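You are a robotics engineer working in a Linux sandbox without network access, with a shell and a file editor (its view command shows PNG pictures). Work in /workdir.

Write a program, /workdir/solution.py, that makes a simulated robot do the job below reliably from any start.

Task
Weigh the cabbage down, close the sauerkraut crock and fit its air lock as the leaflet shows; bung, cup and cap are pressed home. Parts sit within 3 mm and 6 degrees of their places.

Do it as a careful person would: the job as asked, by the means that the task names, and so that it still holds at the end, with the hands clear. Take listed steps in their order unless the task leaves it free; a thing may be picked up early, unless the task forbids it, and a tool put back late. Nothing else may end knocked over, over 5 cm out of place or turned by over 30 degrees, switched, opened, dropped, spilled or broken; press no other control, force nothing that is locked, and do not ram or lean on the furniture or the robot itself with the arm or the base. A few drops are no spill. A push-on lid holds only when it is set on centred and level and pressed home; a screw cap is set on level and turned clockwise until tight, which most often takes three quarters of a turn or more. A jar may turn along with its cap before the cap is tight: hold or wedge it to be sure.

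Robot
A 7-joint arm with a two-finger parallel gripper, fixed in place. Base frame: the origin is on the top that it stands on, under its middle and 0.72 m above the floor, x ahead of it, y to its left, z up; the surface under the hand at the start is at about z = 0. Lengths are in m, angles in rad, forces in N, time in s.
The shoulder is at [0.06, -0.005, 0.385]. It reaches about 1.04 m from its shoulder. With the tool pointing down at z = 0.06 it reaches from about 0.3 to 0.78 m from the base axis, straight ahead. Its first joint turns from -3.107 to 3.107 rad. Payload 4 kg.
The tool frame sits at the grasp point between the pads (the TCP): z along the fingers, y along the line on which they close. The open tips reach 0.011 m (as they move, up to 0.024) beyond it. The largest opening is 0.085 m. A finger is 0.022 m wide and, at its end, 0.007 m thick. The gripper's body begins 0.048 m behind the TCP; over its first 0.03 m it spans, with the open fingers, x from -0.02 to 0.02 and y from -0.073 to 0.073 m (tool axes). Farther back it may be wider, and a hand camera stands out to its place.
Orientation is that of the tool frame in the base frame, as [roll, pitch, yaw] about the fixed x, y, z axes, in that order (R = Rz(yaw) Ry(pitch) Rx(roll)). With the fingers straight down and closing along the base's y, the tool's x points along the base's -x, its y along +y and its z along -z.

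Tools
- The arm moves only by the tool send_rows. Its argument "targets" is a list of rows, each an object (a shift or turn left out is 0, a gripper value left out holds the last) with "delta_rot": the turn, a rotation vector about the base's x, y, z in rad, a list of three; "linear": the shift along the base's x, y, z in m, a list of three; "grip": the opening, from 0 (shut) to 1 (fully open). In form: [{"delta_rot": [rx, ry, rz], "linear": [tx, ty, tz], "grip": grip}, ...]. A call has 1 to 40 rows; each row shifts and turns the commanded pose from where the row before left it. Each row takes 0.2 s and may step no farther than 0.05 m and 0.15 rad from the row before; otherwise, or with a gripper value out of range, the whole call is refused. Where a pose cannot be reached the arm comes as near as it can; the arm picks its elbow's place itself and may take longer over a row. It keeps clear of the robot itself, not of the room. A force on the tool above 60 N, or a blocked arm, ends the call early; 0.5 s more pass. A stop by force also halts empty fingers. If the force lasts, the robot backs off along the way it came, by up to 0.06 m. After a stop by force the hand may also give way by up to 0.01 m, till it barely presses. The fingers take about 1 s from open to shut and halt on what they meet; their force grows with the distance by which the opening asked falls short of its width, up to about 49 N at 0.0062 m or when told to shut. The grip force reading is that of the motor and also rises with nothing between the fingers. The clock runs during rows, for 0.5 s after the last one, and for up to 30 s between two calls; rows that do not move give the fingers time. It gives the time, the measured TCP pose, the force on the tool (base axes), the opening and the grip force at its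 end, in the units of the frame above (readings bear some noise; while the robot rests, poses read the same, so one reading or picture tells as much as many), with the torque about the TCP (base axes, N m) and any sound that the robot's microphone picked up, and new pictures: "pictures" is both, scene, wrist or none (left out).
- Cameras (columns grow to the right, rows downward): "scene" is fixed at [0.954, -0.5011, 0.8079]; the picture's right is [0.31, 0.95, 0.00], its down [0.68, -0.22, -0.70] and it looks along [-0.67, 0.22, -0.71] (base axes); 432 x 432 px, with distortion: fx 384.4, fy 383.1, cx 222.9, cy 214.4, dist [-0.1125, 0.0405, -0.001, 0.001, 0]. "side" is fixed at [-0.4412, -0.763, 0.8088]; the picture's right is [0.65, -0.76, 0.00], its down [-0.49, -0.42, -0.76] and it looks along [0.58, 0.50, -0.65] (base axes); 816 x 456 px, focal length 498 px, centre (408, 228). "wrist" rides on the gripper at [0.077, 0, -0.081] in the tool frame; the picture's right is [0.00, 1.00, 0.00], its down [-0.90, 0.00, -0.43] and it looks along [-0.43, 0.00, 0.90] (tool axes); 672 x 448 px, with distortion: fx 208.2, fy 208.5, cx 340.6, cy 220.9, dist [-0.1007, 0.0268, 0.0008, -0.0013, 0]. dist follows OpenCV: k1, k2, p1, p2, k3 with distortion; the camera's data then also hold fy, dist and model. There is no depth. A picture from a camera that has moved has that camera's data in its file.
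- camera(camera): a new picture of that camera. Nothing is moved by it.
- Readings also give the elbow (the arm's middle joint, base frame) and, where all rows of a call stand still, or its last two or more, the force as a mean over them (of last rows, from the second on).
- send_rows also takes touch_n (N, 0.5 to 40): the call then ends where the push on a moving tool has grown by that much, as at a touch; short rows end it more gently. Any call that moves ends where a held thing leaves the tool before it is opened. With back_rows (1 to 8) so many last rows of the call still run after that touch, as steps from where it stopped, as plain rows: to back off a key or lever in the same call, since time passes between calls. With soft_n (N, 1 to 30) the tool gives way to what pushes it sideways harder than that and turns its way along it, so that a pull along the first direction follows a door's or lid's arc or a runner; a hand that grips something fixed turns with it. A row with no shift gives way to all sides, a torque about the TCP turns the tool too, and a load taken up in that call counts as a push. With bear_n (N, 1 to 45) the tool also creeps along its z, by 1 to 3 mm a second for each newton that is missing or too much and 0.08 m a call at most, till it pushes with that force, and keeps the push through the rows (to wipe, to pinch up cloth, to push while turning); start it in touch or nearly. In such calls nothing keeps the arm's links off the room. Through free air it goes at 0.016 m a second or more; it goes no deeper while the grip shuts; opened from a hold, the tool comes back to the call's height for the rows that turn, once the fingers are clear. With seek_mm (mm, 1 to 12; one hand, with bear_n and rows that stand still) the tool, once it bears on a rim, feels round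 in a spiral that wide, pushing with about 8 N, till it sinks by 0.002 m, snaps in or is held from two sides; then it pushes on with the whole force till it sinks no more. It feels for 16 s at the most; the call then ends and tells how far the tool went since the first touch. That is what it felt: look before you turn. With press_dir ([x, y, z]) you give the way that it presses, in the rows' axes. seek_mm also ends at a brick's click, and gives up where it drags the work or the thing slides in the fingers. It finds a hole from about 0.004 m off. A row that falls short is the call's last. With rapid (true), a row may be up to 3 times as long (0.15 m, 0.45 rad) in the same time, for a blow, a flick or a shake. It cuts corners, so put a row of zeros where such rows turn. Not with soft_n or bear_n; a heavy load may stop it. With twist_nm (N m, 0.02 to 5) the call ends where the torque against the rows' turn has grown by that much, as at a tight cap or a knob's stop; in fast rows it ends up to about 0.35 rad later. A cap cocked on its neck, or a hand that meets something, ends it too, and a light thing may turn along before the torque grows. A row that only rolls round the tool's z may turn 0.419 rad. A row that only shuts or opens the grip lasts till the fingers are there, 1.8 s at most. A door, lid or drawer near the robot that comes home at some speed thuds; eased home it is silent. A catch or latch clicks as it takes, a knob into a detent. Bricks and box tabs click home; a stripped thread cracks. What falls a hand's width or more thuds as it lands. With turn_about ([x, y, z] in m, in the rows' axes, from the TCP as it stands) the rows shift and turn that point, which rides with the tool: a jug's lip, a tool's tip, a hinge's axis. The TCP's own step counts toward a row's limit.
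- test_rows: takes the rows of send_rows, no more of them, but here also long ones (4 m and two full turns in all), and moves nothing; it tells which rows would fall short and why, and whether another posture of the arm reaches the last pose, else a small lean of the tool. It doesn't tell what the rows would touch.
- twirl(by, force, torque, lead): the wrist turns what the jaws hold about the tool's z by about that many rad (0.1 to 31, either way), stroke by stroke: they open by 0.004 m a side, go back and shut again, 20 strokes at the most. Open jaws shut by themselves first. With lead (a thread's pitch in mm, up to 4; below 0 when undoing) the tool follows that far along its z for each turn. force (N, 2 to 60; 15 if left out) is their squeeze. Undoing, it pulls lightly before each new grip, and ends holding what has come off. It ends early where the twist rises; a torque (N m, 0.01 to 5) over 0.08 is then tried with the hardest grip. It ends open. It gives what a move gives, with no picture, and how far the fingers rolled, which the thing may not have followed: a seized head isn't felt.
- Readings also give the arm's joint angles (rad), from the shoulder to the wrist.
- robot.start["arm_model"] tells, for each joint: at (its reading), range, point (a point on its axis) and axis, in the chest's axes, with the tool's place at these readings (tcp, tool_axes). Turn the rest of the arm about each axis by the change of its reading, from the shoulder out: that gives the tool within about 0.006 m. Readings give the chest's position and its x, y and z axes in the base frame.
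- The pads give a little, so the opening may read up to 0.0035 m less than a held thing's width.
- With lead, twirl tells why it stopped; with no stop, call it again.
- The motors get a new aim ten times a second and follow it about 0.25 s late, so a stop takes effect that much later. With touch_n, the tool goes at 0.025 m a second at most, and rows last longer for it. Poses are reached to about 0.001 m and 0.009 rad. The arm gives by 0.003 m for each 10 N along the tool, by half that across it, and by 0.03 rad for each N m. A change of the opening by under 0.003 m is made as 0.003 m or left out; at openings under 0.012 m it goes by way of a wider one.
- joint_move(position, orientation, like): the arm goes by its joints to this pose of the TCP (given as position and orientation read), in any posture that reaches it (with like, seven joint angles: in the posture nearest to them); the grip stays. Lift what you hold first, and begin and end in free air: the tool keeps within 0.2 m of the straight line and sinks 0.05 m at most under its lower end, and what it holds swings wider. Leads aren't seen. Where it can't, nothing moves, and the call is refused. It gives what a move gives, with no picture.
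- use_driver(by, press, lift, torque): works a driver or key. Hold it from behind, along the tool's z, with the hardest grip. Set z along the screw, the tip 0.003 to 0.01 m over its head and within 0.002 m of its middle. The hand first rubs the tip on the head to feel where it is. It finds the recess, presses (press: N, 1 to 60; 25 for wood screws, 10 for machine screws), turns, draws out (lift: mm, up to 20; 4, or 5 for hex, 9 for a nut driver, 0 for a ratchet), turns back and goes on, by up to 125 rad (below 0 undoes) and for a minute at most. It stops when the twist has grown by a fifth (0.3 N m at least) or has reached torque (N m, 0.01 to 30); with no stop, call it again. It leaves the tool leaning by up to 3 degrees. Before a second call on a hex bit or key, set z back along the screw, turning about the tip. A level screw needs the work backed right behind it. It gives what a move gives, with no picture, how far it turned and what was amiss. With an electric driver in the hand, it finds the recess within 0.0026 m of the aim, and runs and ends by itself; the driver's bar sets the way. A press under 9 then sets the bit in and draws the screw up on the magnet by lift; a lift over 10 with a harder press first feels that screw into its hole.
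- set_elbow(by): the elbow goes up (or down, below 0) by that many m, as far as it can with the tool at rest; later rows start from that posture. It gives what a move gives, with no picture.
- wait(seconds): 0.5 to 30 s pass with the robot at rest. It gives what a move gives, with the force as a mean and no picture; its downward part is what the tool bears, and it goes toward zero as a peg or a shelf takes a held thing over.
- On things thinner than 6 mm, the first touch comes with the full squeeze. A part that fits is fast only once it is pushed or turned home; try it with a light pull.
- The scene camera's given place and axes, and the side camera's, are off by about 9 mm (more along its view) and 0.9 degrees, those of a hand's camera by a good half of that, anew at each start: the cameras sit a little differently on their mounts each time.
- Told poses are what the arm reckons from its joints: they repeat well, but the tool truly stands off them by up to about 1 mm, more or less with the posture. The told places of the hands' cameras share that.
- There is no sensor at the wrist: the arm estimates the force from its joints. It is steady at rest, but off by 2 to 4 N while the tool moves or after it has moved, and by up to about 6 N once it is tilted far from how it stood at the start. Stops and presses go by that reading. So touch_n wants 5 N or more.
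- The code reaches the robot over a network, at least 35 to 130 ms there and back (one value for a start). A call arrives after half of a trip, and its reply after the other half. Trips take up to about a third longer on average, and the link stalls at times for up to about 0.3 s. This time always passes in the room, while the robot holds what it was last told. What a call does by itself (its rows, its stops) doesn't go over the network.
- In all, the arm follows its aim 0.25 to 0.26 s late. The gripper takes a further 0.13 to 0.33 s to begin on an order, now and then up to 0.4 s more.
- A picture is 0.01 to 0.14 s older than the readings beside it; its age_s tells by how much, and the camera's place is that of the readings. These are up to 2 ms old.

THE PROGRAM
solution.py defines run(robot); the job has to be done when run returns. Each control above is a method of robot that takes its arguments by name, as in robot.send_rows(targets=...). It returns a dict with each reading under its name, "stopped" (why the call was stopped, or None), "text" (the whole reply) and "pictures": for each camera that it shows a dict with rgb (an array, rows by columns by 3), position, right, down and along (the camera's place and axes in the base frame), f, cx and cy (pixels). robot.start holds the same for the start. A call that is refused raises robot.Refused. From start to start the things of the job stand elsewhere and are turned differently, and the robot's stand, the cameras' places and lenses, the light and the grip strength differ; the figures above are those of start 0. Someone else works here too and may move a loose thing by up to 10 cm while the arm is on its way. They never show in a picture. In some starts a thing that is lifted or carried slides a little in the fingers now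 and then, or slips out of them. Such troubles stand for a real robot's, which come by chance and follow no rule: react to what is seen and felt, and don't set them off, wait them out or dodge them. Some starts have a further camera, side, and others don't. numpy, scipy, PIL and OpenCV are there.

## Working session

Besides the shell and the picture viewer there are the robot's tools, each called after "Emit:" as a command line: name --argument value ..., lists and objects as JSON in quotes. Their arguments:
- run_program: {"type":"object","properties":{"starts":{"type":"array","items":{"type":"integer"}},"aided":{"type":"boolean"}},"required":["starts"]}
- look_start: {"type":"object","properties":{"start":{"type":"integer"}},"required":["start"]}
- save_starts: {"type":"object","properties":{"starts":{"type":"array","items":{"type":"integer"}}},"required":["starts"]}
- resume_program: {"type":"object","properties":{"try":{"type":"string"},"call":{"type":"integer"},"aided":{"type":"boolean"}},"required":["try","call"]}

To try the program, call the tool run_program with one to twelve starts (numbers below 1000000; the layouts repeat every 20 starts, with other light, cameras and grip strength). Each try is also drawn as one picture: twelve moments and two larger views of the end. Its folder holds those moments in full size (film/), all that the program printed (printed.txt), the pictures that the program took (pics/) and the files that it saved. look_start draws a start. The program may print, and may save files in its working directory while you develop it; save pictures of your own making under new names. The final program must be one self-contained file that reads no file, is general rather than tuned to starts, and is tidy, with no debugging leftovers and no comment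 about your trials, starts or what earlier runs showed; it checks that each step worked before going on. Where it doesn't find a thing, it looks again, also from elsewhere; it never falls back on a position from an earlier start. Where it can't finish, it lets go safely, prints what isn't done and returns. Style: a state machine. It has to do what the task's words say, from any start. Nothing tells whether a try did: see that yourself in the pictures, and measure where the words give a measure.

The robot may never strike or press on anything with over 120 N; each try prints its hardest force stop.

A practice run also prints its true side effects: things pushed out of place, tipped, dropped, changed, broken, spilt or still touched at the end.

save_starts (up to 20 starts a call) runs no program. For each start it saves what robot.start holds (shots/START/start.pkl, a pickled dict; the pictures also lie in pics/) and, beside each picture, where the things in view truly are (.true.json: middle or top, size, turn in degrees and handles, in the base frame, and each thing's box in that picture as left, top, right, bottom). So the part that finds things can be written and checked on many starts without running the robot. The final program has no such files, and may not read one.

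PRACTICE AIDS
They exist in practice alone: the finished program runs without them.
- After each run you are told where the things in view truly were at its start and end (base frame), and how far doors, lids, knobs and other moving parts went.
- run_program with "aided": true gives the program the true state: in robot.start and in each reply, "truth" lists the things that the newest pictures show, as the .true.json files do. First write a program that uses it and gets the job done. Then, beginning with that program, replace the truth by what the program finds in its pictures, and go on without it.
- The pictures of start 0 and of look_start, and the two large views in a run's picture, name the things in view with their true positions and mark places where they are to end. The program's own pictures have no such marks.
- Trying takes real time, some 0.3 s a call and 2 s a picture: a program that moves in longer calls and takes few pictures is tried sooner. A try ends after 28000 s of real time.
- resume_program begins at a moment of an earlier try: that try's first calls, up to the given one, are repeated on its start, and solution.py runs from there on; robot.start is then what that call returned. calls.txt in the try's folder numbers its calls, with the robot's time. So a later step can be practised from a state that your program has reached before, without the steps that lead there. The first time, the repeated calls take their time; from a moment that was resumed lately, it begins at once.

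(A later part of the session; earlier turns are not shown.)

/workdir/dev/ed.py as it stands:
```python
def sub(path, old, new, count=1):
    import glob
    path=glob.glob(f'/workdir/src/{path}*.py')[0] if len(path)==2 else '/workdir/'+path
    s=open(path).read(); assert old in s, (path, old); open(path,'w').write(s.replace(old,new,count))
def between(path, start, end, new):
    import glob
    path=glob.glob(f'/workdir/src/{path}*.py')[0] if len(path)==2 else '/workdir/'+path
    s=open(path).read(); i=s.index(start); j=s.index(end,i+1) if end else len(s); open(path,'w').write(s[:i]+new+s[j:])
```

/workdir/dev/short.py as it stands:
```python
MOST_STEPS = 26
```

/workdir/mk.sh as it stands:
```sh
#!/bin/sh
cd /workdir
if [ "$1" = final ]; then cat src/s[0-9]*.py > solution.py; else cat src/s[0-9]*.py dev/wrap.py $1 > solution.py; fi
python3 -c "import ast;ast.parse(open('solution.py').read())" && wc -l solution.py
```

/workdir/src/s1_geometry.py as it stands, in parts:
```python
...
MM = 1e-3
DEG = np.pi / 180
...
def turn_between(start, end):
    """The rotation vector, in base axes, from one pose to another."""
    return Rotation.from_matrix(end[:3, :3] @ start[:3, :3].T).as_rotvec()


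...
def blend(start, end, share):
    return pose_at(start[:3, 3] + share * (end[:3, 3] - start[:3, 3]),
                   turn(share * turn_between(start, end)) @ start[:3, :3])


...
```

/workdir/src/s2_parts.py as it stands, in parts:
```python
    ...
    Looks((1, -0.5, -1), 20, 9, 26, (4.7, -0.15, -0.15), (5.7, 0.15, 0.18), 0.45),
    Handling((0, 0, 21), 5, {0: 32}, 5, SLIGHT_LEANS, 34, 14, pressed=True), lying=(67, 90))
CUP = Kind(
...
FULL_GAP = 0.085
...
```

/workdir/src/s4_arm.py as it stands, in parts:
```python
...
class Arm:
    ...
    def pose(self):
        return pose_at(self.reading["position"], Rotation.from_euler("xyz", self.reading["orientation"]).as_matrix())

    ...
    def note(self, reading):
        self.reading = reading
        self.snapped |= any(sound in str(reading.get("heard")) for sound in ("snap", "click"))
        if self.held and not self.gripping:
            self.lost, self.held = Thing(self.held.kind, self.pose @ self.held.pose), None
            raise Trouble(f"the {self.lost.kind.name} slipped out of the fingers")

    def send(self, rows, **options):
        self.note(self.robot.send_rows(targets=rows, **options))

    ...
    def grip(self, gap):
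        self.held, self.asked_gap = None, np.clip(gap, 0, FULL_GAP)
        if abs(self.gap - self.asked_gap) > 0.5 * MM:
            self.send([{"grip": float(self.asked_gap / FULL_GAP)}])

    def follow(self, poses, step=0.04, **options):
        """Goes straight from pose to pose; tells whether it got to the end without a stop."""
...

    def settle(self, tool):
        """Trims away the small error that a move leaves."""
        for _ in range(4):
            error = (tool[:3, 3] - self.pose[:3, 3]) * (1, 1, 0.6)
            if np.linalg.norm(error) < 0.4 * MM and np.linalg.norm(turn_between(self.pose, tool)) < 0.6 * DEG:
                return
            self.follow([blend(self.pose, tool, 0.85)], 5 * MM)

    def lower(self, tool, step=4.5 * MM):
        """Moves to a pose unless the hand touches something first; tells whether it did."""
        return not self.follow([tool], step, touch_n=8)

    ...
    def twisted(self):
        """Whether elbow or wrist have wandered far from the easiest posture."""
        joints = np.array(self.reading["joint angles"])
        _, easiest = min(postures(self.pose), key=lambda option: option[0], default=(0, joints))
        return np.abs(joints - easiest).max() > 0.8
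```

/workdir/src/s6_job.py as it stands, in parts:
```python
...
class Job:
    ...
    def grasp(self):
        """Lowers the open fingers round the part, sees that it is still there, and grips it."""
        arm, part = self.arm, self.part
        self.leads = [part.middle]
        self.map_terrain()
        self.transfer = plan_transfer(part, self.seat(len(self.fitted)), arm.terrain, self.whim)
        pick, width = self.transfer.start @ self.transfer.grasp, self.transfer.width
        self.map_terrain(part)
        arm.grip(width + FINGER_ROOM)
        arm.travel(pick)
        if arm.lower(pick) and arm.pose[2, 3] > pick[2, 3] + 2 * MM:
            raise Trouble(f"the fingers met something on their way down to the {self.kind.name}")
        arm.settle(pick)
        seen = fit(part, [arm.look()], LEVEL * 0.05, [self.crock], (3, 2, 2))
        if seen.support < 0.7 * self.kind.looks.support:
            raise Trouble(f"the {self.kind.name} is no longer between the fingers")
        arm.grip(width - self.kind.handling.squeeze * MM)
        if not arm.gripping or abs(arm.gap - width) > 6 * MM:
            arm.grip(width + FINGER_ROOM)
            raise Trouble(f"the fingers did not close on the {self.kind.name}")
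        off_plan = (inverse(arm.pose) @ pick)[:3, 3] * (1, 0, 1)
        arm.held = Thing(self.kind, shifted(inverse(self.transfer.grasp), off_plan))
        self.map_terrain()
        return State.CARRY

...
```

View /workdir/runs/006_start3/film.png

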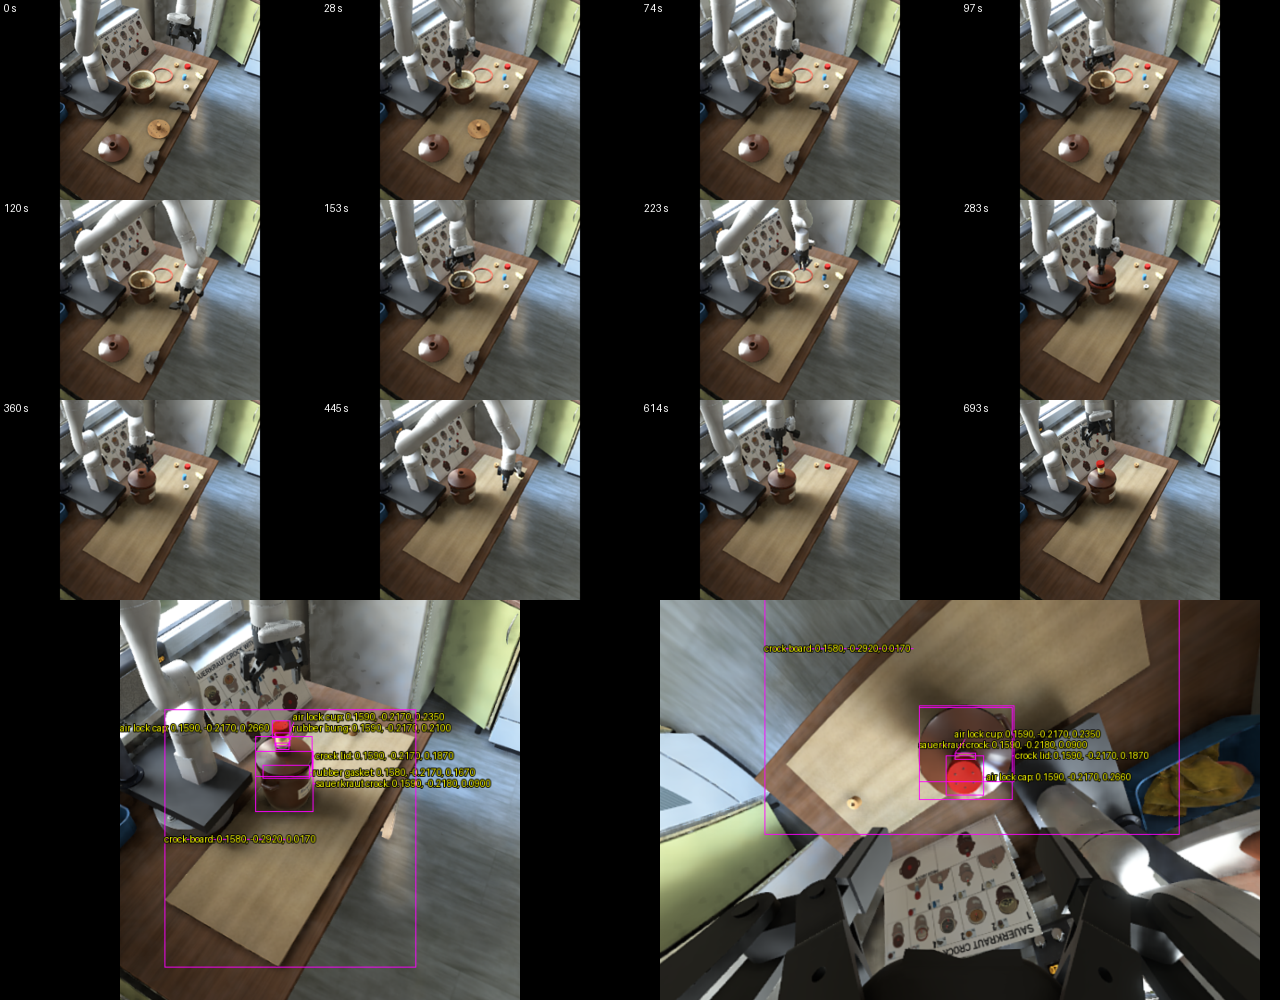

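```bash
cd /workdir && cat > dev/sec.py <<'EOF'
import sys,re,glob
run=glob.glob(f'/workdir/runs/{sys.argv[1]}')[0]; on=False
for l in open(run+'/log.txt'):
    if l.startswith('=='): on=re.search(sys.argv[2],l)
    if on: print(re.sub(r' +',' ',l.rstrip()).replace('[ ','[').replace(' ]',']').replace('send','s').replace('pose now li','')[:int(sys.argv[3]) if len(sys.argv)>3 else 190])
EOF
python3 dev/sec.py 006_start3 'INSERT (lid|bung|.*cup|.*cap)|(GRASP|CARRY) bung|PRESS|CARRY.*cup'
```

```text
== INSERT lid
 #144 t285 s4 [-0.3 -0.1 -15.2] {'touch_n': 8} -> [160. -218.2 225.3] F[-2.8 -1.9 -2.8] g37.6/47
 #145 t286 s2 [-0.3 -0.1 -9.] {'touch_n': 8} -> [159.6 -218. 217.1] F[-1.1 0.3 -0.2] g37.6/48
 #146 t287 s1 [0.1 -0.3 -0.7] -> [159.7 -218.1 216.9] F[-1.9 1.7 3.1] g37.6/48
 #147 t288 s1 [-0. -0.2 -0.5] -> [159.9 -218.4 217.1] F[-2.1 2.1 4.7] g37.6/47
 #148 t289 s1 [-0.2 0.1 -0.7] -> [159.5 -218.2 217.] F[-1.9 1.4 6.1] g37.6/47
 #149 t290 s1 [0.1 -0.1 -0.6] -> [159.5 -218.2 217.] F[-1.9 1.4 6.3] g37.6/47
 #150 t291 s6 [0.2 -0.1 -11.7] {'touch_n': 8} -> [159.4 -218.5 216.4] F[-3. -1.4 -2.4] g37.6/47 row 3: TOUCH pos {'stopped in row 3': 'the force on the tool changed by as much as was asked; 
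 #151 t308 s6 [0. 0. 0.] {'bear_n': 10, 'seek_mm': 4} -> [156.2 -219.8 212.1] F[6.5 -4.3 2.2] g37.6/47 {'the tool went since the first touch': '[-0.0032, -0.0006, 0.0008]'}
 #152 t310 s4 [0. 0. -6.8] {'touch_n': 8} -> [156.9 -219.5 211.3] F[0.3 -1.6 -2.6] g37.6/48 row 3: TOUCH pos {'stopped in row 3': 'the force on the tool changed by as much as was asked; the 
 #153 t311 s1 [0. 0. 0.] {'grip': 53.0} -> [156.9 -219.6 211.3] F[-0.9 -2.6 0.1] g53.2/0
 #154 t312 s2 [0. 0. 41.1] -> [157. -219.2 252.5] F[-2.2 -1.4 -0.3] g53.2/0
 #155 t313 s1 [0. 0. 0.] {'grip': 85.0} -> [156.9 -219.2 252.2] F[-2.1 -1.4 -0.3] g85.2/0
 -> INSPECT cpu 0.1
== INSERT lid
 #168 t338 s4 [0.2 0.4 -15.7] {'touch_n': 8} -> [158.6 -216.9 224.8] F[-1.9 -1.8 -3.] g37.6/48
 #169 t339 s1 [0.4 -0.4 -0.1] -> [159.3 -217.9 224.8] F[-2.4 -1.7 -2.6] g37.6/47
 #170 t340 s1 [-0.2 0.5 -0.1] -> [159.4 -217.7 224.9] F[-2.7 -1.6 -2.9] g37.6/48
 #171 t340 s1 [-0.3 0.3 -0.2] -> [158.9 -216.6 223.7] F[-2.7 -1.6 -3.1] g37.6/47
 #172 t341 s1 [0.1 -0.6 0.8] -> [159.2 -217.6 225.2] F[-1.9 -1.2 -3.4] g37.6/48
 #173 t342 s3 [-0.1 0.2 -9.5] {'touch_n': 8} -> [159.3 -216.9 215.6] F[-2.3 -2.5 -2.4] g37.6/47
 #174 t343 s1 [-0.2 -0.4 0.] -> [158.5 -218.1 215.4] F[-3. -1.3 -2.9] g37.6/47
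 #175 t344 s1 [0.5 0.6 0.2] -> [159. -216.7 215.6] F[-1.4 -1.4 -4.2] g37.6/48
 #176 t345 s1 [0.1 -0.6 0.] -> [159.6 -217.8 215.8] F[-1.7 -2. -3.9] g37.6/48
 #177 t346 s1 [-0.5 0.4 -0.1] -> [159.4 -217.8 215.9] F[-1.5 -1.3 -3.6] g37.6/47
 #178 t347 s6 [-0.3 0.4 -11.2] {'touch_n': 8} -> [159.4 -217.4 210.8] F[-1.5 -1.8 -3.] g37.6/47 row 5: TOUCH pos {'stopped in row 5': 'the force on the tool changed by as much as was asked; 
 #179 t349 s1 [0. 0. 0.] {'grip': 53.0} -> [158.8 -216.6 210.7] F[-1.8 -1.6 -0.1] g53.2/0
 #180 t350 s2 [0. 0. 40.5] -> [158.2 -216.9 251.3] F[-1.5 -3.4 -1.2] g53.2/0
 #181 t351 s1 [0. 0. 0.] {'grip': 85.0} -> [158.3 -217. 251.4] F[-1.2 -3.5 -1.] g85.2/0
 -> INSPECT cpu 0.1
== GRASP bung
 #190 t374 s1 [0. 0. 0.] {'grip': 46.0} -> [343.1 -406.4 83.] F[-1.8 -1.5 0.2] g46.4/0
 #191 t378 s12 [-1.7 0.5 10.2] -> [341.3 -405.5 93.2] F[-1.6 0.2 0.5] g46.4/0
 #192 t380 s10 [0.1 -0.4 -42.8] {'touch_n': 8} -> [341.4 -405.1 50.] F[-1.7 -0.8 1.2] g46.4/0
 #193 t381 s1 [-0. -0.6 0.3] -> [341.6 -405.9 50.5] F[-1.3 -1.2 0.9] g46.4/0
 #194 t382 s1 [0. 0. 0.] {'pictures': 'wrist'} -> [341.3 -405.8 50.4] F[-1.5 -1.1 0.6] g46.4/0
 #195 t384 s1 [0. 0. 0.] {'grip': 27.0} -> [341.2 -405.7 50.] F[-1.3 -1.1 0.3] g30.4/4 row 1: the held thing left the tool; the commanded pose is now the measured one {'stopped in row 1': 't
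 plan cost 0.00 final True hold 0 lean at goal 0
 -> CARRY cpu 0.4
== CARRY bung
 #196 t386 s16 [-182.1 188.7 219.4] -> [307.1 -371.1 113.2] F[-1.4 -3.3 -1.2] g27.1/0 q[-1.1 0.8 -0.2 1.9 0.2 0.5 -0.3] row 6: the held thing left the tool; the commanded pose is now the mea
!! carry: the bung slipped out of the fingers
 -> RECOVER cpu 0.0
== GRASP bung
 #206 t410 s1 [0. 0. 0.] {'grip': 46.0} -> [336.9 -400.5 82.8] F[-1.8 -1.2 -0.7] g46.4/0
 #207 t413 s12 [-0.2 0.5 10.4] -> [336.2 -399.8 93.5] F[-2.8 -1.6 0.] g46.4/0
 #208 t416 s10 [0.5 -0.2 -43.5] {'touch_n': 8} -> [336.7 -399.2 50.4] F[-1.2 -1.3 0.8] g46.4/0
 #209 t417 s1 [-0. -0.6 -0.3] -> [336.9 -400.1 50.1] F[-1.7 -0.7 0.5] g46.4/0
 #210 t418 s1 [0. 0. 0.] {'pictures': 'wrist'} -> [336.9 -400.1 50.1] F[-1.7 -0.7 0.5] g46.4/0
 #211 t419 s1 [0. 0. 0.] {'grip': 27.0} -> [336.7 -400.5 50.9] F[-2.2 0. 2.5] g26.0/29
 #212 t420 s1 [0. 0. 0.] {'grip': 46.0} -> [337. -400.4 50.] F[-1.5 -0.9 -0.5] g46.0/0
!! grasp: the fingers did not close on the bung
 plan cost 0.04 final True hold 0 lean at goal 0
 -> RECOVER cpu 0.2
== GRASP bung
 #219 t435 s1 [0. 0. 0.] {'grip': 46.0} -> [337.1 -399.8 82.4] F[-2.1 -2.5 -0.2] g46.0/0
 #220 t439 s19 [-0.3 -0.2 10.8] -> [337.4 -400.2 93.8] F[-2.7 -2.2 -0.2] g46.0/0
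 #221 t442 s10 [-0.6 0.2 -43.7] {'touch_n': 8} -> [336.4 -400.2 49.4] F[-2.5 -0.6 0.5] g46.0/0
 #222 t442 s1 [0.4 0.2 0.6] -> [336.3 -400. 49.6] F[-2.2 -0.8 0.7] g46.0/0
 #223 t443 s1 [0.4 -0. 0.4] -> [336.5 -400. 51.] F[-1.9 -0.8 -0.1] g46.0/0
 #224 t444 s1 [0.3 -0. -0.8] -> [337.1 -399.5 49.7] F[-2.2 -1.8 0.5] g46.0/0
 #225 t445 s1 [-0.2 -0.4 0.4] -> [336.9 -401.1 49.8] F[-2.7 -0.7 0.3] g46.0/0
 #226 t446 s1 [0. 0. 0.] {'pictures': 'wrist'} -> [337.2 -400.9 49.8] F[-2.5 -0.7 0.2] g46.0/0
 #227 t447 s1 [0. 0. 0.] {'grip': 27.0} -> [337.2 -401. 50.1] F[-2.5 -0.9 0.8] g28.3/5
 plan cost 0.15 final True hold 0 lean at goal 0
 -> CARRY cpu 0.3
== CARRY bung
 #228 t452 s20 [-177.1 184.3 219.7] -> [160.2 -216.2 269.9] F[-1.9 -2.5 0.7] g28.3/5 q[-2. 0.1 -0.9 2.3 0.1 0.8 1.5]
 #229 t453 s1 [0. 0. 0.] {'pictures': 'wrist'} -> [160.3 -216.3 269.8] F[-1.7 -1.9 1.5] g28.3/5
 inhand bung [158.8 -216.8 242.4] T0.8 y29.1 s0.54 e84 ERR [-1.2 -0.8 -2.6] T1 y91.0 | moved [-0.5 -0. 1.7] [0. 0.7 -0.] | plan [-0.7 -0.6 -1.] T1 y91.0
 -> INSERT cpu 0.2
== INSERT bung
 #230 t455 s4 [-0.2 -0.4 -15.] {'touch_n': 8} -> [159.9 -216.2 254.9] F[-1. -1.7 0.4] g30.4/19
 #231 t456 s1 [0.2 -0.4 -0.1] -> [159.9 -216.2 255.] F[-1.1 -1.9 0.3] g30.4/19
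 #232 t456 s1 [0.2 -0.4 -0.2] -> [160.5 -217.4 254.8] F[-1.4 -1.9 0.7] g30.4/19
 #233 t457 s1 [-0.3 0.6 -0.] -> [159.9 -216.1 254.6] F[-1.9 -2.1 0.2] g30.4/18
 #234 t458 s1 [0.2 -0.5 0.2] -> [160.5 -217.2 254.5] F[-1. -1.5 0.1] g30.4/18
 #235 t459 s4 [-0.4 0.5 -13.7] {'touch_n': 8} -> [160. -217.2 241.3] F[-0.7 -2.1 0.] g30.4/18
 #236 t460 s1 [0.1 0.5 -0.4] -> [160.1 -216.8 241.2] F[-2.3 -3.7 1.1] g30.4/18
 #237 t462 s6 [0. 0.1 -11.4] {'touch_n': 8} -> [159.8 -216.8 236.3] F[-1.3 -1.7 0.8] g30.4/17 row 5: TOUCH pos {'stopped in row 5': 'the force on the tool changed by as much as was asked; th
 #238 t464 s6 [0. 0. 0.] {'bear_n': 25} -> [160.1 -217.3 234.3] F[-3.6 2. 26.1] g29.5/19
 #239 t464 s1 [0. 0. 6.7] -> [160.1 -217.1 234.4] F[-2.6 -2.1 1.9] g29.5/18
 #240 t466 s1 [0. 0. 0.] {'grip': 46.0} -> [159.6 -216.2 233.2] F[-2.4 -1.4 -0.7] g46.0/0
 #241 t467 s2 [0. 0. 29.6] -> [160.6 -216.5 263.2] F[-1.8 -1.1 0.6] g46.0/0
 #242 t468 s1 [0. 0. 0.] {'grip': 85.0} -> [160.3 -216.2 263.] F[-1.7 -1.6 0.9] g84.8/0
 -> PRESS cpu 0.1
== PRESS bung
 #243 t470 s1 [0. 0. 0.] {'grip': 0.0} -> [160.3 -216.2 262.9] F[-1.9 -1.8 1.1] g0.0/38
 #244 t471 s1 [0. 0. 17.2] -> [160. -215.6 280.8] F[-1.8 -1.9 -1.1] g0.0/38
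 #245 t474 join0 [0. 0. 0.] -> [160.1 -216.5 279.6] F[-2.1 -2.1 -0.2] g0.0/38 q[-1.4 0. -0.3 2.3 0. 0.8 1.7]
 #246 t478 s17 [-1. -1.2 -14.5] -> [159. -217.7 265.] F[-0.6 -1. 0.2] g0.0/39
 #247 t480 s4 [0.1 0. -15.] {'touch_n': 8} -> [159.3 -217.6 250.4] F[-0.7 -1. 0.4] g0.0/39
 #248 t481 s7 [-0.2 -0.1 -13.4] {'touch_n': 8} -> [159.1 -217.6 248.3] F[-1. -1.7 0.5] g0.0/38 row 3: TOUCH pos {'stopped in row 3': 'the force on the tool changed by as much as was asked; t
 #249 t483 s6 [0. 0. 0.] {'bear_n': 25} -> [159.2 -217.9 247.2] F[-3.9 2.7 25.6] g0.0/38 {'heard': 'snap'}
 #250 t484 s1 [0. 0. 6.6] -> [159.2 -218. 247.2] F[-2.1 -1.6 5.8] g0.0/38
 #251 t484 s1 [0. 0. 17.9] -> [158.8 -217.4 263.1] F[-1.9 -1.5 -0.5] g0.0/38
 #252 t486 s1 [0. 0. 0.] {'grip': 85.0} -> [158.8 -217.5 262.9] F[-1.9 -1.6 -0.4] g85.2/0
 -> INSPECT cpu 0.0
== CARRY air lock cup
 #269 t529 s20 [-303.9 222.3 234.4] -> [171.1 -214.3 276.1] F[-0.4 -3. -0.5] g33.6/29 q[-0.4 0.2 0.3 2.2 0.3 1. -2.3]
 #270 t529 s1 [0. 0. 21.5] -> [170.7 -214.1 296.9] F[-1.9 -0.6 -0.5] g33.6/29
 #271 t531 join0 [0. 0. 0.] -> [171.6 -214.2 298.4] F[-2.1 0.2 -0.6] g33.6/29 q[-0. 0.5 0.5 2.1 0.4 1.3 -2.5]
 #272 t533 join0 [0. 0. 0.] -> [170.8 -214.1 298.6] F[-4.2 -0.6 0.9] g33.6/29 q[0.1 1. 0.7 1.9 0.4 1.4 -2.5]
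 #273 t534 s1 [0. 0. 0.] {'pictures': 'wrist'} -> [170.8 -214.1 298.6] F[-4.1 -0.6 0.7] g33.6/29
 inhand cup [158.7 -217.4 293.1] T0.5 y-165.6 s0.66 e356 ERR [-0.3 0.6 -1.9] T1 y-74.0 | moved [-0.3 -0.2 0.7] [-0. 0.7 -0.1] | plan [0.3 0.9 -1.5] T1 y-74.0
 -> INSERT cpu 0.2
== INSERT air lock cup
 #274 t536 s8 [0.4 -0. -33.4] {'touch_n': 8} -> [172.2 -214.2 264.1] F[-3.6 0.1 2.] g33.6/29
 #275 t537 s1 [-0.8 0.1 0.9] -> [171.3 -214.8 265.4] F[-3.6 0.3 2.] g33.6/29
 #276 t538 s1 [-0. 0.6 -0.2] -> [171.3 -213.6 265.4] F[-3.8 0.6 1.5] g33.6/30
 #277 t539 s1 [-0. -0.5 -0.2] -> [171.5 -213.7 265.2] F[-4. 0.3 1.7] g33.6/28
 #278 t540 s1 [-0.2 -0.4 -0.] -> [170.8 -214.1 265.1] F[-4.4 0.9 2.2] g33.6/29
 #279 t541 s5 [0.4 -0. -18.8] {'touch_n': 8} -> [171.4 -214. 246.4] F[-3.9 1. 2.1] g33.6/29
 #280 t543 s6 [-0.2 -0.1 -11.1] {'touch_n': 8} -> [171.2 -214.2 240.9] F[-3.4 0.8 3.] g33.6/29 row 6: TOUCH pos {'stopped in row 6': 'the force on the tool changed by as much as was asked; t
 #281 t545 s6 [0. 0. 0.] {'bear_n': 25} -> [171.3 -214. 239.5] F[-0.7 0.7 24.5] g33.6/30
 #282 t546 s1 [0. 0. 3.2] -> [171.1 -214. 240.2] F[-1.9 0.6 15.7] g33.6/29
 #283 t547 s1 [0. 0. 2.] -> [171.1 -214.3 240.3] F[-2.4 2. 13.7] g33.6/29
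 #284 t547 s1 [0. 0. 1.7] -> [171. -214.2 240.6] F[-2.6 0.9 8.2] g33.6/29
 #285 t548 s1 [0. 0. 0.9] -> [170.9 -214.1 240.6] F[-2.9 0.6 5.5] g33.6/30
 #286 t550 s1 [0. 0. 0.] {'grip': 48.0} -> [171. -214. 240.7] F[-3.3 1.2 1.3] g48.8/0
 #287 t551 s3 [0. 0. 61.4] -> [171.4 -214.4 301.2] F[-2.8 0.2 0.8] g48.8/0 q[0.1 1. 0.7 1.9 0.3 1.4 -2.5]
 #288 t553 s1 [0. 0. 0.] {'grip': 85.0} -> [171.3 -214.5 300.9] F[-2.8 0.3 0.7] g85.2/0
 -> PRESS cpu 0.1
== PRESS air lock cup
 #289 t555 s1 [0. 0. 0.] {'grip': 0.0} -> [171.4 -214.4 300.7] F[-2.9 0.5 0.9] g0.0/30
 #290 t556 s2 [0. 0. 27.7] -> [171. -214.3 328.4] F[-4.8 0.3 0.4] g0.0/31
 #291 t558 join0 [0. 0. 0.] -> [171.5 -214.3 328.4] F[-2.6 -0.6 1.4] g0.0/31 q[-0.1 0.4 0.4 2. 0.4 1.4 -2.6]
 #292 t560 join0 [0. 0. 0.] -> [171.3 -214.9 328.7] F[-2.3 0.9 0.1] g0.0/31 q[-0.7 0.1 0.1 2.1 0.3 1.2 -2.3]
 #293 t564 s18 [-11.8 -2.3 -17.7] -> [160.2 -217.4 310.6] F[-0.5 0. -0.3] g0.0/31
 #294 t566 s4 [-0.7 0.2 -14.6] {'touch_n': 8} -> [159.4 -217.2 296.3] F[-2.6 -2. 1.5] g0.0/31
 #295 t567 s7 [0.1 -0. -13.3] {'touch_n': 8} -> [160.2 -218. 292.6] F[-2.3 -1.8 2.7] g0.0/31 row 5: TOUCH pos {'stopped in row 5': 'the force on the tool changed by as much as was asked; the
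 #296 t569 s6 [0. 0. 0.] {'bear_n': 25} -> [161.1 -219. 291.6] F[-2.9 -0.3 24.7] g0.0/38
 #297 t570 s1 [0. 0. 6.4] -> [160.2 -218.7 292.4] F[-0.9 -2.2 9.9] g0.0/38
 #298 t571 s1 [0. 0. 2.2] -> [159.6 -217.9 292.5] F[-1.4 -3.5 5.1] g0.0/38
 #299 t572 s6 [0. 0. 0.] {'bear_n': 35} -> [160.9 -219.6 291.] F[-3.1 0.9 35.9] g0.0/38 {'heard': 'snap'}
 #300 t573 s1 [0. 0. 9.5] -> [160.8 -219.3 291.2] F[-0.6 -4.3 9.6] g0.0/38
 #301 t574 s1 [0. 0. 2.1] -> [160.1 -218.2 291.2] F[-1.5 -2.8 4.1] g0.0/38
 #302 t575 s1 [0. 0. 19.9] -> [159.4 -216.8 310.7] F[-1.1 -2.3 -0.1] g0.0/31
 #303 t577 s1 [0. 0. 0.] {'grip': 85.0} -> [159.3 -216.8 310.3] F[-1.1 -2.2 -0.3] g84.8/0
 -> INSPECT cpu 0.1
== INSERT air lock cap
 #347 t666 s4 [0.7 0.1 -16.3] {'touch_n': 8} -> [160.3 -217.9 300.9] F[-1.1 -2.3 0.] g40.8/23
 #348 t666 s1 [-0.1 0.5 0.2] -> [159.8 -216.6 300.6] F[-0.7 -2.6 0.3] g40.8/23
 #349 t667 s1 [0.3 -0.6 0.4] -> [160.5 -217.9 301.8] F[-0.3 -2.1 -0.5] g40.8/23
 #350 t668 s1 [-0.3 0.5 -0.6] -> [159.8 -216.8 300.2] F[-0.5 -1.7 -0.2] g40.8/23
 #351 t669 s1 [0.3 -0.4 0.8] -> [160.3 -217.3 302.3] F[-1.9 -1.2 -0.6] g40.8/23
 #352 t670 s4 [-0.1 -0. -14.2] {'touch_n': 8} -> [161.4 -218.1 289.9] F[-2. -1.6 5.9] g40.8/23
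 #353 t671 s1 [-1. 0.7 -1.5] -> [159.7 -217.7 286.6] F[-2. -3.7 1.] g40.8/23
 #354 t672 s1 [0.4 0.3 1.3] -> [159.7 -216.6 287.2] F[-2.6 -3.6 -0.5] g40.8/23
 #355 t673 s1 [0.4 -0.6 0.8] -> [159.9 -216.8 288.3] F[-2.8 -2.9 -0.5] g40.8/22
 #356 t674 s1 [0.2 -0.4 -0.2] -> [160.1 -218.1 288.4] F[-2.5 -1.6 0.6] g40.8/24
 #357 t675 s6 [0.1 0.8 -11.3] {'touch_n': 8} -> [159.9 -217.1 284.7] F[-2.4 -0.3 3.] g40.8/23 row 5: TOUCH pos {'stopped in row 5': 'the force on the tool changed by as much as was asked; th
 #358 t677 s6 [0. 0. 0.] {'bear_n': 25} -> [160. -217.3 281.6] F[-6.9 3.8 23.] g40.8/23 {'heard': 'snap'}
 #359 t678 s1 [0. 0. 5.9] -> [159.8 -217. 281.6] F[-3.5 1.2 5.8] g40.8/23
 #360 t679 s1 [0. 0. 0.] {'grip': 55.0} -> [159.7 -216.9 281.6] F[-2. -1.4 0.9] g54.8/0
 #361 t680 s2 [0. 0. 32.3] -> [160.4 -217.1 313.3] F[-1.4 -3.4 0.3] g55.2/0
 #362 t682 s1 [0. 0. 0.] {'grip': 85.0} -> [160.5 -217.1 313.2] F[-1.6 -3.1 0.5] g84.8/0
 -> INSPECT cpu 0.1
```

```bash
cd /workdir/dev && ls ../runs/006_start3; du -sh ../runs/006_start3; df -h /workdir | tail -1; grep cpu ../runs/006_start3/log.txt | awk '{s+=$NF; if($NF>1) printf "%s ", $NF} END{print "total",s}'; python3 - <<'EOF'
from ed import *
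sub('s2','5, {0: 32}, 5,','5, {0: 32}, 15,')
sub('s6','if not arm.gripping or abs(arm.gap - width) > 6 * MM:','if not arm.gripping or not width / 2 < arm.gap < width + 6 * MM:')
between('s4','    def settle(','    def lower(','''    def settle(self, tool):
        """Trims away the small error that a move leaves."""
        for _ in range(4):
            error = np.linalg.norm((tool[:3, 3] - self.pose[:3, 3]) * (1, 1, 0.35))
            if error < 0.55 * MM and np.linalg.norm(turn_between(self.pose, tool)) < 0.7 * DEG or self.push > 5:
                return
            self.follow([blend(self.pose, tool, 0.7)], 5 * MM)

''')
sub('s4','''            self.send([{"grip": float(self.asked_gap / FULL_GAP)}])''','''            self.send([{"grip": float(self.asked_gap / FULL_GAP)}, {}, {}])''')
sub('s4','''        if self.held and not self.gripping:
''','''        if self.held and not self.gripping:
            self.reading = self.robot.wait(seconds=0.5)
        if self.held and not self.gripping:
''')
sub('s4','return np.abs(joints - easiest).max() > 0.8','return np.abs(joints - easiest)[[1, 4, 5, 6]].max() > 0.8')
EOF
cd ..; echo "MOST_STEPS = 36" > dev/short.py; ./mk.sh dev/short.py
```

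```text
calls.txt
film
film.png
log.txt
pics
printed.txt
rec.pkl
solution.py
59M	../runs/006_start3
/dev/vda        252G  2.1G   80G   3% /
13.9 1.9 2.1 1.4 2.0 1.5 total 36.7
1597 solution.py
```

Emit:
run_program --starts '[0,1,2,4,7,9]' --aided true

```text
start 0: the program ran to its end; ended at 572 s after 279 calls; force stops 0; side effects: none; picture: runs/007_start0/film.png
truly, at the start (base frame, m): sauerkraut crock middle [0.142, -0.225, 0.09], turned 1.0 degrees; pressing disc middle [-0.043, -0.282, 0.035], turned 1.0 degrees; half weight middle [0.105, -0.375, 0.031], turned -39.0 degrees; half weight middle [-0.08, -0.449, 0.031], turned 139.0 degrees; rubber gasket middle [0.367, -0.213, 0.017], turned 17.0 degrees; crock lid middle [-0.205, -0.274, 0.036], turned 1.0 degrees; air lock bell middle [0.202, -0.361, 0.03], turned -166.0 degrees; rubber bung middle [0.569, -0.357, 0.025], turned -125.0 degrees; air lock cup middle [0.644, -0.23, 0.018], turned -152.0 degrees; air lock cap middle [0.367, -0.422, 0.022], turned -177.0 degrees; crock leaflet middle [0.479, 0.031, 0.133], turned -3.0 degrees
truly, at the end (base frame, m): sauerkraut crock middle [0.142, -0.225, 0.09], turned 1.0 degrees; pressing disc middle [0.142, -0.225, 0.133], turned 31.0 degrees; half weight middle [0.141, -0.253, 0.137], turned 180.0 degrees; half weight middle [0.142, -0.196, 0.137], turned 0.0 degrees; rubber gasket middle [0.142, -0.225, 0.167], turned 18.0 degrees; crock lid middle [0.142, -0.226, 0.187], turned 60.0 degrees; air lock bell middle [0.142, -0.228, 0.252], turned -168.0 degrees; rubber bung middle [0.142, -0.226, 0.21], turned -171.0 degrees; air lock cup middle [0.142, -0.226, 0.235], turned -97.0 degrees; air lock cap middle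 [0.142, -0.226, 0.266], turned 171.0 degrees; crock board middle [0.143, -0.3, 0.017], turned 1.0 degrees
truly, parts that move: microwave power dial turns from 0 (shut) to 180 (open) degrees: 180 at the start, 180 to 180 on the way, 180 at the end; microwave timer dial turns from 0 (shut) to 300 (open) degrees: 0 at the start, 0 to 0 on the way, 0 at the end; radio volume knob turns from 0 (shut) to 270 (open) degrees: 0 at the start, 0 to 0 on the way, 0 at the end; radio tuning knob turns from 0 (shut) to 270 (open) degrees: 0 at the start, 0 to 0 on the way, 0 at the end
The crock is closed and its air lock is fitted.

start 1: the program ran to its end; ended at 711 s after 302 calls; force stops 0; side effects: none; picture: runs/007_start1/film.png
truly, at the start (base frame, m): sauerkraut crock middle [0.167, -0.224, 0.09], turned 2.0 degrees; pressing disc middle [-0.016, -0.285, 0.035], turned 2.0 degrees; half weight middle [0.211, -0.429, 0.031], turned 155.0 degrees; half weight middle [-0.01, -0.442, 0.031], turned 90.0 degrees; rubber gasket middle [0.428, -0.253, 0.017], turned 95.0 degrees; crock lid middle [-0.178, -0.281, 0.036], turned 2.0 degrees; air lock bell middle [0.194, -0.345, 0.03], turned -154.0 degrees; rubber bung middle [0.105, -0.341, 0.025], turned -55.0 degrees; air lock cup middle [0.571, -0.404, 0.03], turned -35.0 degrees; air lock cap middle [0.469, -0.424, 0.022], turned 126.0 degrees; crock board middle [0.17, -0.299, 0.017], turned 2.0 degrees
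truly, at the end (base frame, m): sauerkraut crock middle [0.17, -0.218, 0.09], turned -4.0 degrees; pressing disc middle [0.17, -0.214, 0.133], turned 127.0 degrees; half weight middle [0.168, -0.242, 0.137], turned 173.0 degrees; half weight middle [0.174, -0.185, 0.137], turned -6.0 degrees; rubber gasket middle [0.169, -0.218, 0.167], turned 66.0 degrees; crock lid middle [0.34, -0.361, 0.036], turned 151.0 degrees; air lock bell middle [0.194, -0.345, 0.03], turned -154.0 degrees; rubber bung middle [0.105, -0.341, 0.025], turned -55.0 degrees; air lock cup middle [0.571, -0.404, 0.03], turned -35.0 degrees; air lock cap middle [0.469, -0.424, 0.022], turned 126.0 degrees; crock board middle [0.17, -0.299, 0.017], turned 2.0 degrees; crock leaflet middle [0.419, 0.04, 0.133], turned 6.0 degrees
truly, parts that move: microwave timer dial turns from 0 (shut) to 300 (open) degrees: 0 at the start, 0 to 0 on the way, 0 at the end; microwave power dial turns from 0 (shut) to 180 (open) degrees: 180 at the start, 180 to 180 on the way, 180 at the end; radio volume knob turns from 0 (shut) to 270 (open) degrees: 0 at the start, 0 to 0 on the way, 0 at the end
inspect: the pressing disc is off its place
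inspect: the lid is off its place
inspect: the lid is not where it was put
inspect: the lid is off its place
inspect: the lid is off its place
inspect: the lid is off its place
insert: the lid does not go into its seat
inspect: the lid is off its place
Not done: lid, bung, air lock cup, air lock bell, air lock cap

start 2: the program ran to its end; ended at 941 s after 437 calls; force stops 0; side effects: kraut bell on the floor; picture: runs/007_start2/film.png
truly, at the start (base frame, m): sauerkraut crock middle [0.149, -0.236, 0.09], turned 1.0 degrees; pressing disc middle [0.18, -0.43, 0.035], turned 144.0 degrees; half weight middle [0.009, -0.454, 0.031], turned 97.0 degrees; half weight middle [-0.206, -0.414, 0.031], turned 163.0 degrees; rubber gasket middle [0.355, -0.293, 0.017], turned 1.0 degrees; crock lid middle [-0.197, -0.285, 0.036], turned 1.0 degrees; air lock bell middle [0.603, -0.362, 0.012], turned 92.0 degrees; rubber bung middle [0.391, -0.424, 0.025], turned 6.0 degrees; air lock cup middle [0.312, -0.16, 0.03], turned 16.0 degrees; air lock cap middle [0.513, -0.409, 0.022], turned 147.0 degrees; crock board middle [0.15, -0.311, 0.017], turned 1.0 degrees
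truly, at the end (base frame, m): sauerkraut crock middle [0.149, -0.236, 0.09], turned 0.0 degrees; pressing disc middle [0.149, -0.235, 0.133], turned 143.0 degrees; half weight middle [0.148, -0.208, 0.137], turned 0.0 degrees; half weight middle [0.149, -0.265, 0.137], turned 180.0 degrees; rubber gasket middle [0.147, -0.236, 0.167], turned -25.0 degrees; crock lid middle [0.215, -0.387, 0.067], turned -61.0 degrees; air lock bell middle [0.514, -0.745, -0.708], turned -176.0 degrees; rubber bung middle [0.231, -0.376, 0.054], turned 108.0 degrees; air lock cup middle [0.248, -0.363, 0.041], turned -54.0 degrees; air lock cap middle [0.512, -0.409, 0.022], turned 147.0 degrees
truly, parts that move: microwave timer dial turns from 0 (shut) to 300 (open) degrees: 0 at the start, 0 to 0 on the way, 0 at the end; microwave power dial turns from 0 (shut) to 180 (open) degrees: 180 at the start, 180 to 180 on the way, 180 at the end; radio tuning knob turns from 0 (shut) to 270 (open) degrees: 0 at the start, 0 to 0 on the way, 0 at the end; radio volume knob turns from 0 (shut) to 270 (open) degrees: 0 at the start, 0 to 0 on the way, 0 at the end
inspect: the lid is off its place
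insert: the air lock bell does not go into its seat
carry: the air lock bell slipped out of the fingers
locate: the arm did not get where it was sent
locate: the air lock bell is not where it was looked for
Not done: air lock bell, air lock cap

start 4: the program ran to its end; ended at 559 s after 283 calls; force stops 0; side effects: none; picture: runs/007_start4/film.png
truly, at the start (base frame, m): sauerkraut crock middle [0.165, -0.22, 0.09], turned -1.0 degrees; pressing disc middle [0.013, -0.404, 0.035], turned 50.0 degrees; half weight middle [0.205, -0.388, 0.031], turned 90.0 degrees; half weight middle [-0.165, -0.398, 0.031], turned -162.0 degrees; rubber gasket middle [0.348, -0.237, 0.017], turned -2.0 degrees; crock lid middle [-0.182, -0.26, 0.036], turned -1.0 degrees; air lock bell middle [0.328, -0.431, 0.03], turned 59.0 degrees; rubber bung middle [0.126, -0.456, 0.025], turned 91.0 degrees; air lock cup middle [0.651, -0.261, 0.018], turned 6.0 degrees; air lock cap middle [0.602, -0.367, 0.019], turned 169.0 degrees; crock board middle [0.164, -0.295, 0.017], turned -1.0 degrees
truly, at the end (base frame, m): sauerkraut crock middle [0.166, -0.221, 0.09], turned 0.0 degrees; pressing disc middle [0.165, -0.222, 0.133], turned 81.0 degrees; half weight middle [0.165, -0.193, 0.137], turned 1.0 degrees; half weight middle [0.166, -0.251, 0.137], turned -179.0 degrees; rubber gasket middle [0.167, -0.22, 0.167], turned -64.0 degrees; crock lid middle [0.168, -0.219, 0.187], turned 73.0 degrees; air lock bell middle [0.168, -0.221, 0.252], turned 57.0 degrees; rubber bung middle [0.168, -0.219, 0.21], turned 97.0 degrees; air lock cup middle [0.168, -0.219, 0.235], turned 52.0 degrees; air lock cap middle [0.168, -0.219, 0.266], turned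 113.0 degrees; crock board middle [0.164, -0.295, 0.017], turned -1.0 degrees
truly, parts that move: microwave power dial turns from 0 (shut) to 180 (open) degrees: 180 at the start, 180 to 180 on the way, 180 at the end; microwave timer dial turns from 0 (shut) to 300 (open) degrees: 0 at the start, 0 to 0 on the way, 0 at the end; radio volume knob turns from 0 (shut) to 270 (open) degrees: 0 at the start, 0 to 0 on the way, 0 at the end; radio tuning knob turns from 0 (shut) to 270 (open) degrees: 0 at the start, 0 to 0 on the way, 0 at the end
The crock is closed and its air lock is fitted.

start 7: the program ran to its end; ended at 677 s after 324 calls; force stops 0; side effects: none; picture: runs/007_start7/film.png
truly, at the start (base frame, m): sauerkraut crock middle [0.153, -0.215, 0.09], turned -1.0 degrees; pressing disc middle [-0.033, -0.267, 0.035], turned -1.0 degrees; half weight middle [0.01, -0.44, 0.031], turned 111.0 degrees; half weight middle [-0.229, -0.421, 0.031], turned 139.0 degrees; rubber gasket middle [0.373, -0.238, 0.017], turned 19.0 degrees; crock lid middle [-0.195, -0.255, 0.036], turned -1.0 degrees; air lock bell middle [0.109, -0.431, 0.03], turned -31.0 degrees; rubber bung middle [0.608, -0.261, 0.013], turned -49.0 degrees; air lock cup middle [0.464, -0.441, 0.03], turned 73.0 degrees; air lock cap middle [0.283, -0.413, 0.022], turned -107.0 degrees; crock leaflet middle [0.41, 0.021, 0.133], turned 1.0 degrees
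truly, at the end (base frame, m): sauerkraut crock middle [0.153, -0.216, 0.09], turned -1.0 degrees; pressing disc middle [0.153, -0.215, 0.133], turned -47.0 degrees; half weight middle [0.153, -0.186, 0.137], turned 0.0 degrees; half weight middle [0.153, -0.244, 0.137], turned 180.0 degrees; rubber gasket middle [0.153, -0.216, 0.167], turned -25.0 degrees; crock lid middle [0.153, -0.216, 0.187], turned 75.0 degrees; air lock bell middle [0.154, -0.215, 0.252], turned 2.0 degrees; rubber bung middle [0.153, -0.216, 0.21], turned 98.0 degrees; air lock cup middle [0.153, -0.216, 0.235], turned -73.0 degrees; air lock cap middle [0.153, -0.216, 0.266], turned -105.0 degrees; crock board middle [0.152, -0.291, 0.017], turned -1.0 degrees
truly, parts that move: microwave timer dial turns from 0 (shut) to 300 (open) degrees: 0 at the start, 0 to 0 on the way, 0 at the end; microwave power dial turns from 0 (shut) to 180 (open) degrees: 180 at the start, 180 to 180 on the way, 180 at the end; radio volume knob turns from 0 (shut) to 270 (open) degrees: 0 at the start, 0 to 0 on the way, 0 at the end; radio tuning knob turns from 0 (shut) to 270 (open) degrees: 0 at the start, 0 to 0 on the way, 0 at the end
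grasp: the pressing disc is no longer between the fingers
The crock is closed and its air lock is fitted.

start 9: the program ran to its end; ended at 621 s after 308 calls; force stops 0; side effects: none; picture: runs/007_start9/film.png
truly, at the start (base frame, m): sauerkraut crock middle [0.141, -0.221, 0.09], turned 0.0 degrees; pressing disc middle [-0.044, -0.277, 0.035], turned 0.0 degrees; half weight middle [0.171, -0.356, 0.031], turned -175.0 degrees; half weight middle [-0.11, -0.416, 0.031], turned 132.0 degrees; rubber gasket middle [0.363, -0.243, 0.017], turned -94.0 degrees; crock lid middle [-0.206, -0.268, 0.036], turned 0.0 degrees; air lock bell middle [0.569, -0.281, 0.03], turned -54.0 degrees; rubber bung middle [0.348, -0.389, 0.025], turned -146.0 degrees; air lock cup middle [0.422, -0.446, 0.03], turned -104.0 degrees; air lock cap middle [0.253, -0.431, 0.022], turned -3.0 degrees; crock board middle [0.142, -0.296, 0.017], turned 0.0 degrees
truly, at the end (base frame, m): sauerkraut crock middle [0.141, -0.221, 0.09], turned 0.0 degrees; pressing disc middle [0.142, -0.221, 0.133], turned 31.0 degrees; half weight middle [0.142, -0.192, 0.137], turned 0.0 degrees; half weight middle [0.142, -0.251, 0.137], turned -180.0 degrees; rubber gasket middle [0.141, -0.221, 0.167], turned -154.0 degrees; crock lid middle [0.141, -0.221, 0.187], turned 61.0 degrees; air lock bell middle [0.142, -0.224, 0.252], turned -100.0 degrees; rubber bung middle [0.141, -0.221, 0.21], turned -155.0 degrees; air lock cup middle [0.141, -0.221, 0.235], turned 122.0 degrees; air lock cap middle [0.141, -0.221, 0.266], turned -17.0 degrees; crock board middle [0.142, -0.296, 0.017], turned 0.0 degrees
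truly, parts that move: microwave power dial turns from 0 (shut) to 180 (open) degrees: 180 at the start, 180 to 180 on the way, 180 at the end; microwave timer dial turns from 0 (shut) to 300 (open) degrees: 0 at the start, 0 to 0 on the way, 0 at the end; radio volume knob turns from 0 (shut) to 270 (open) degrees: 0 at the start, 0 to 0 on the way, 0 at the end
The crock is closed and its air lock is fitted.
```

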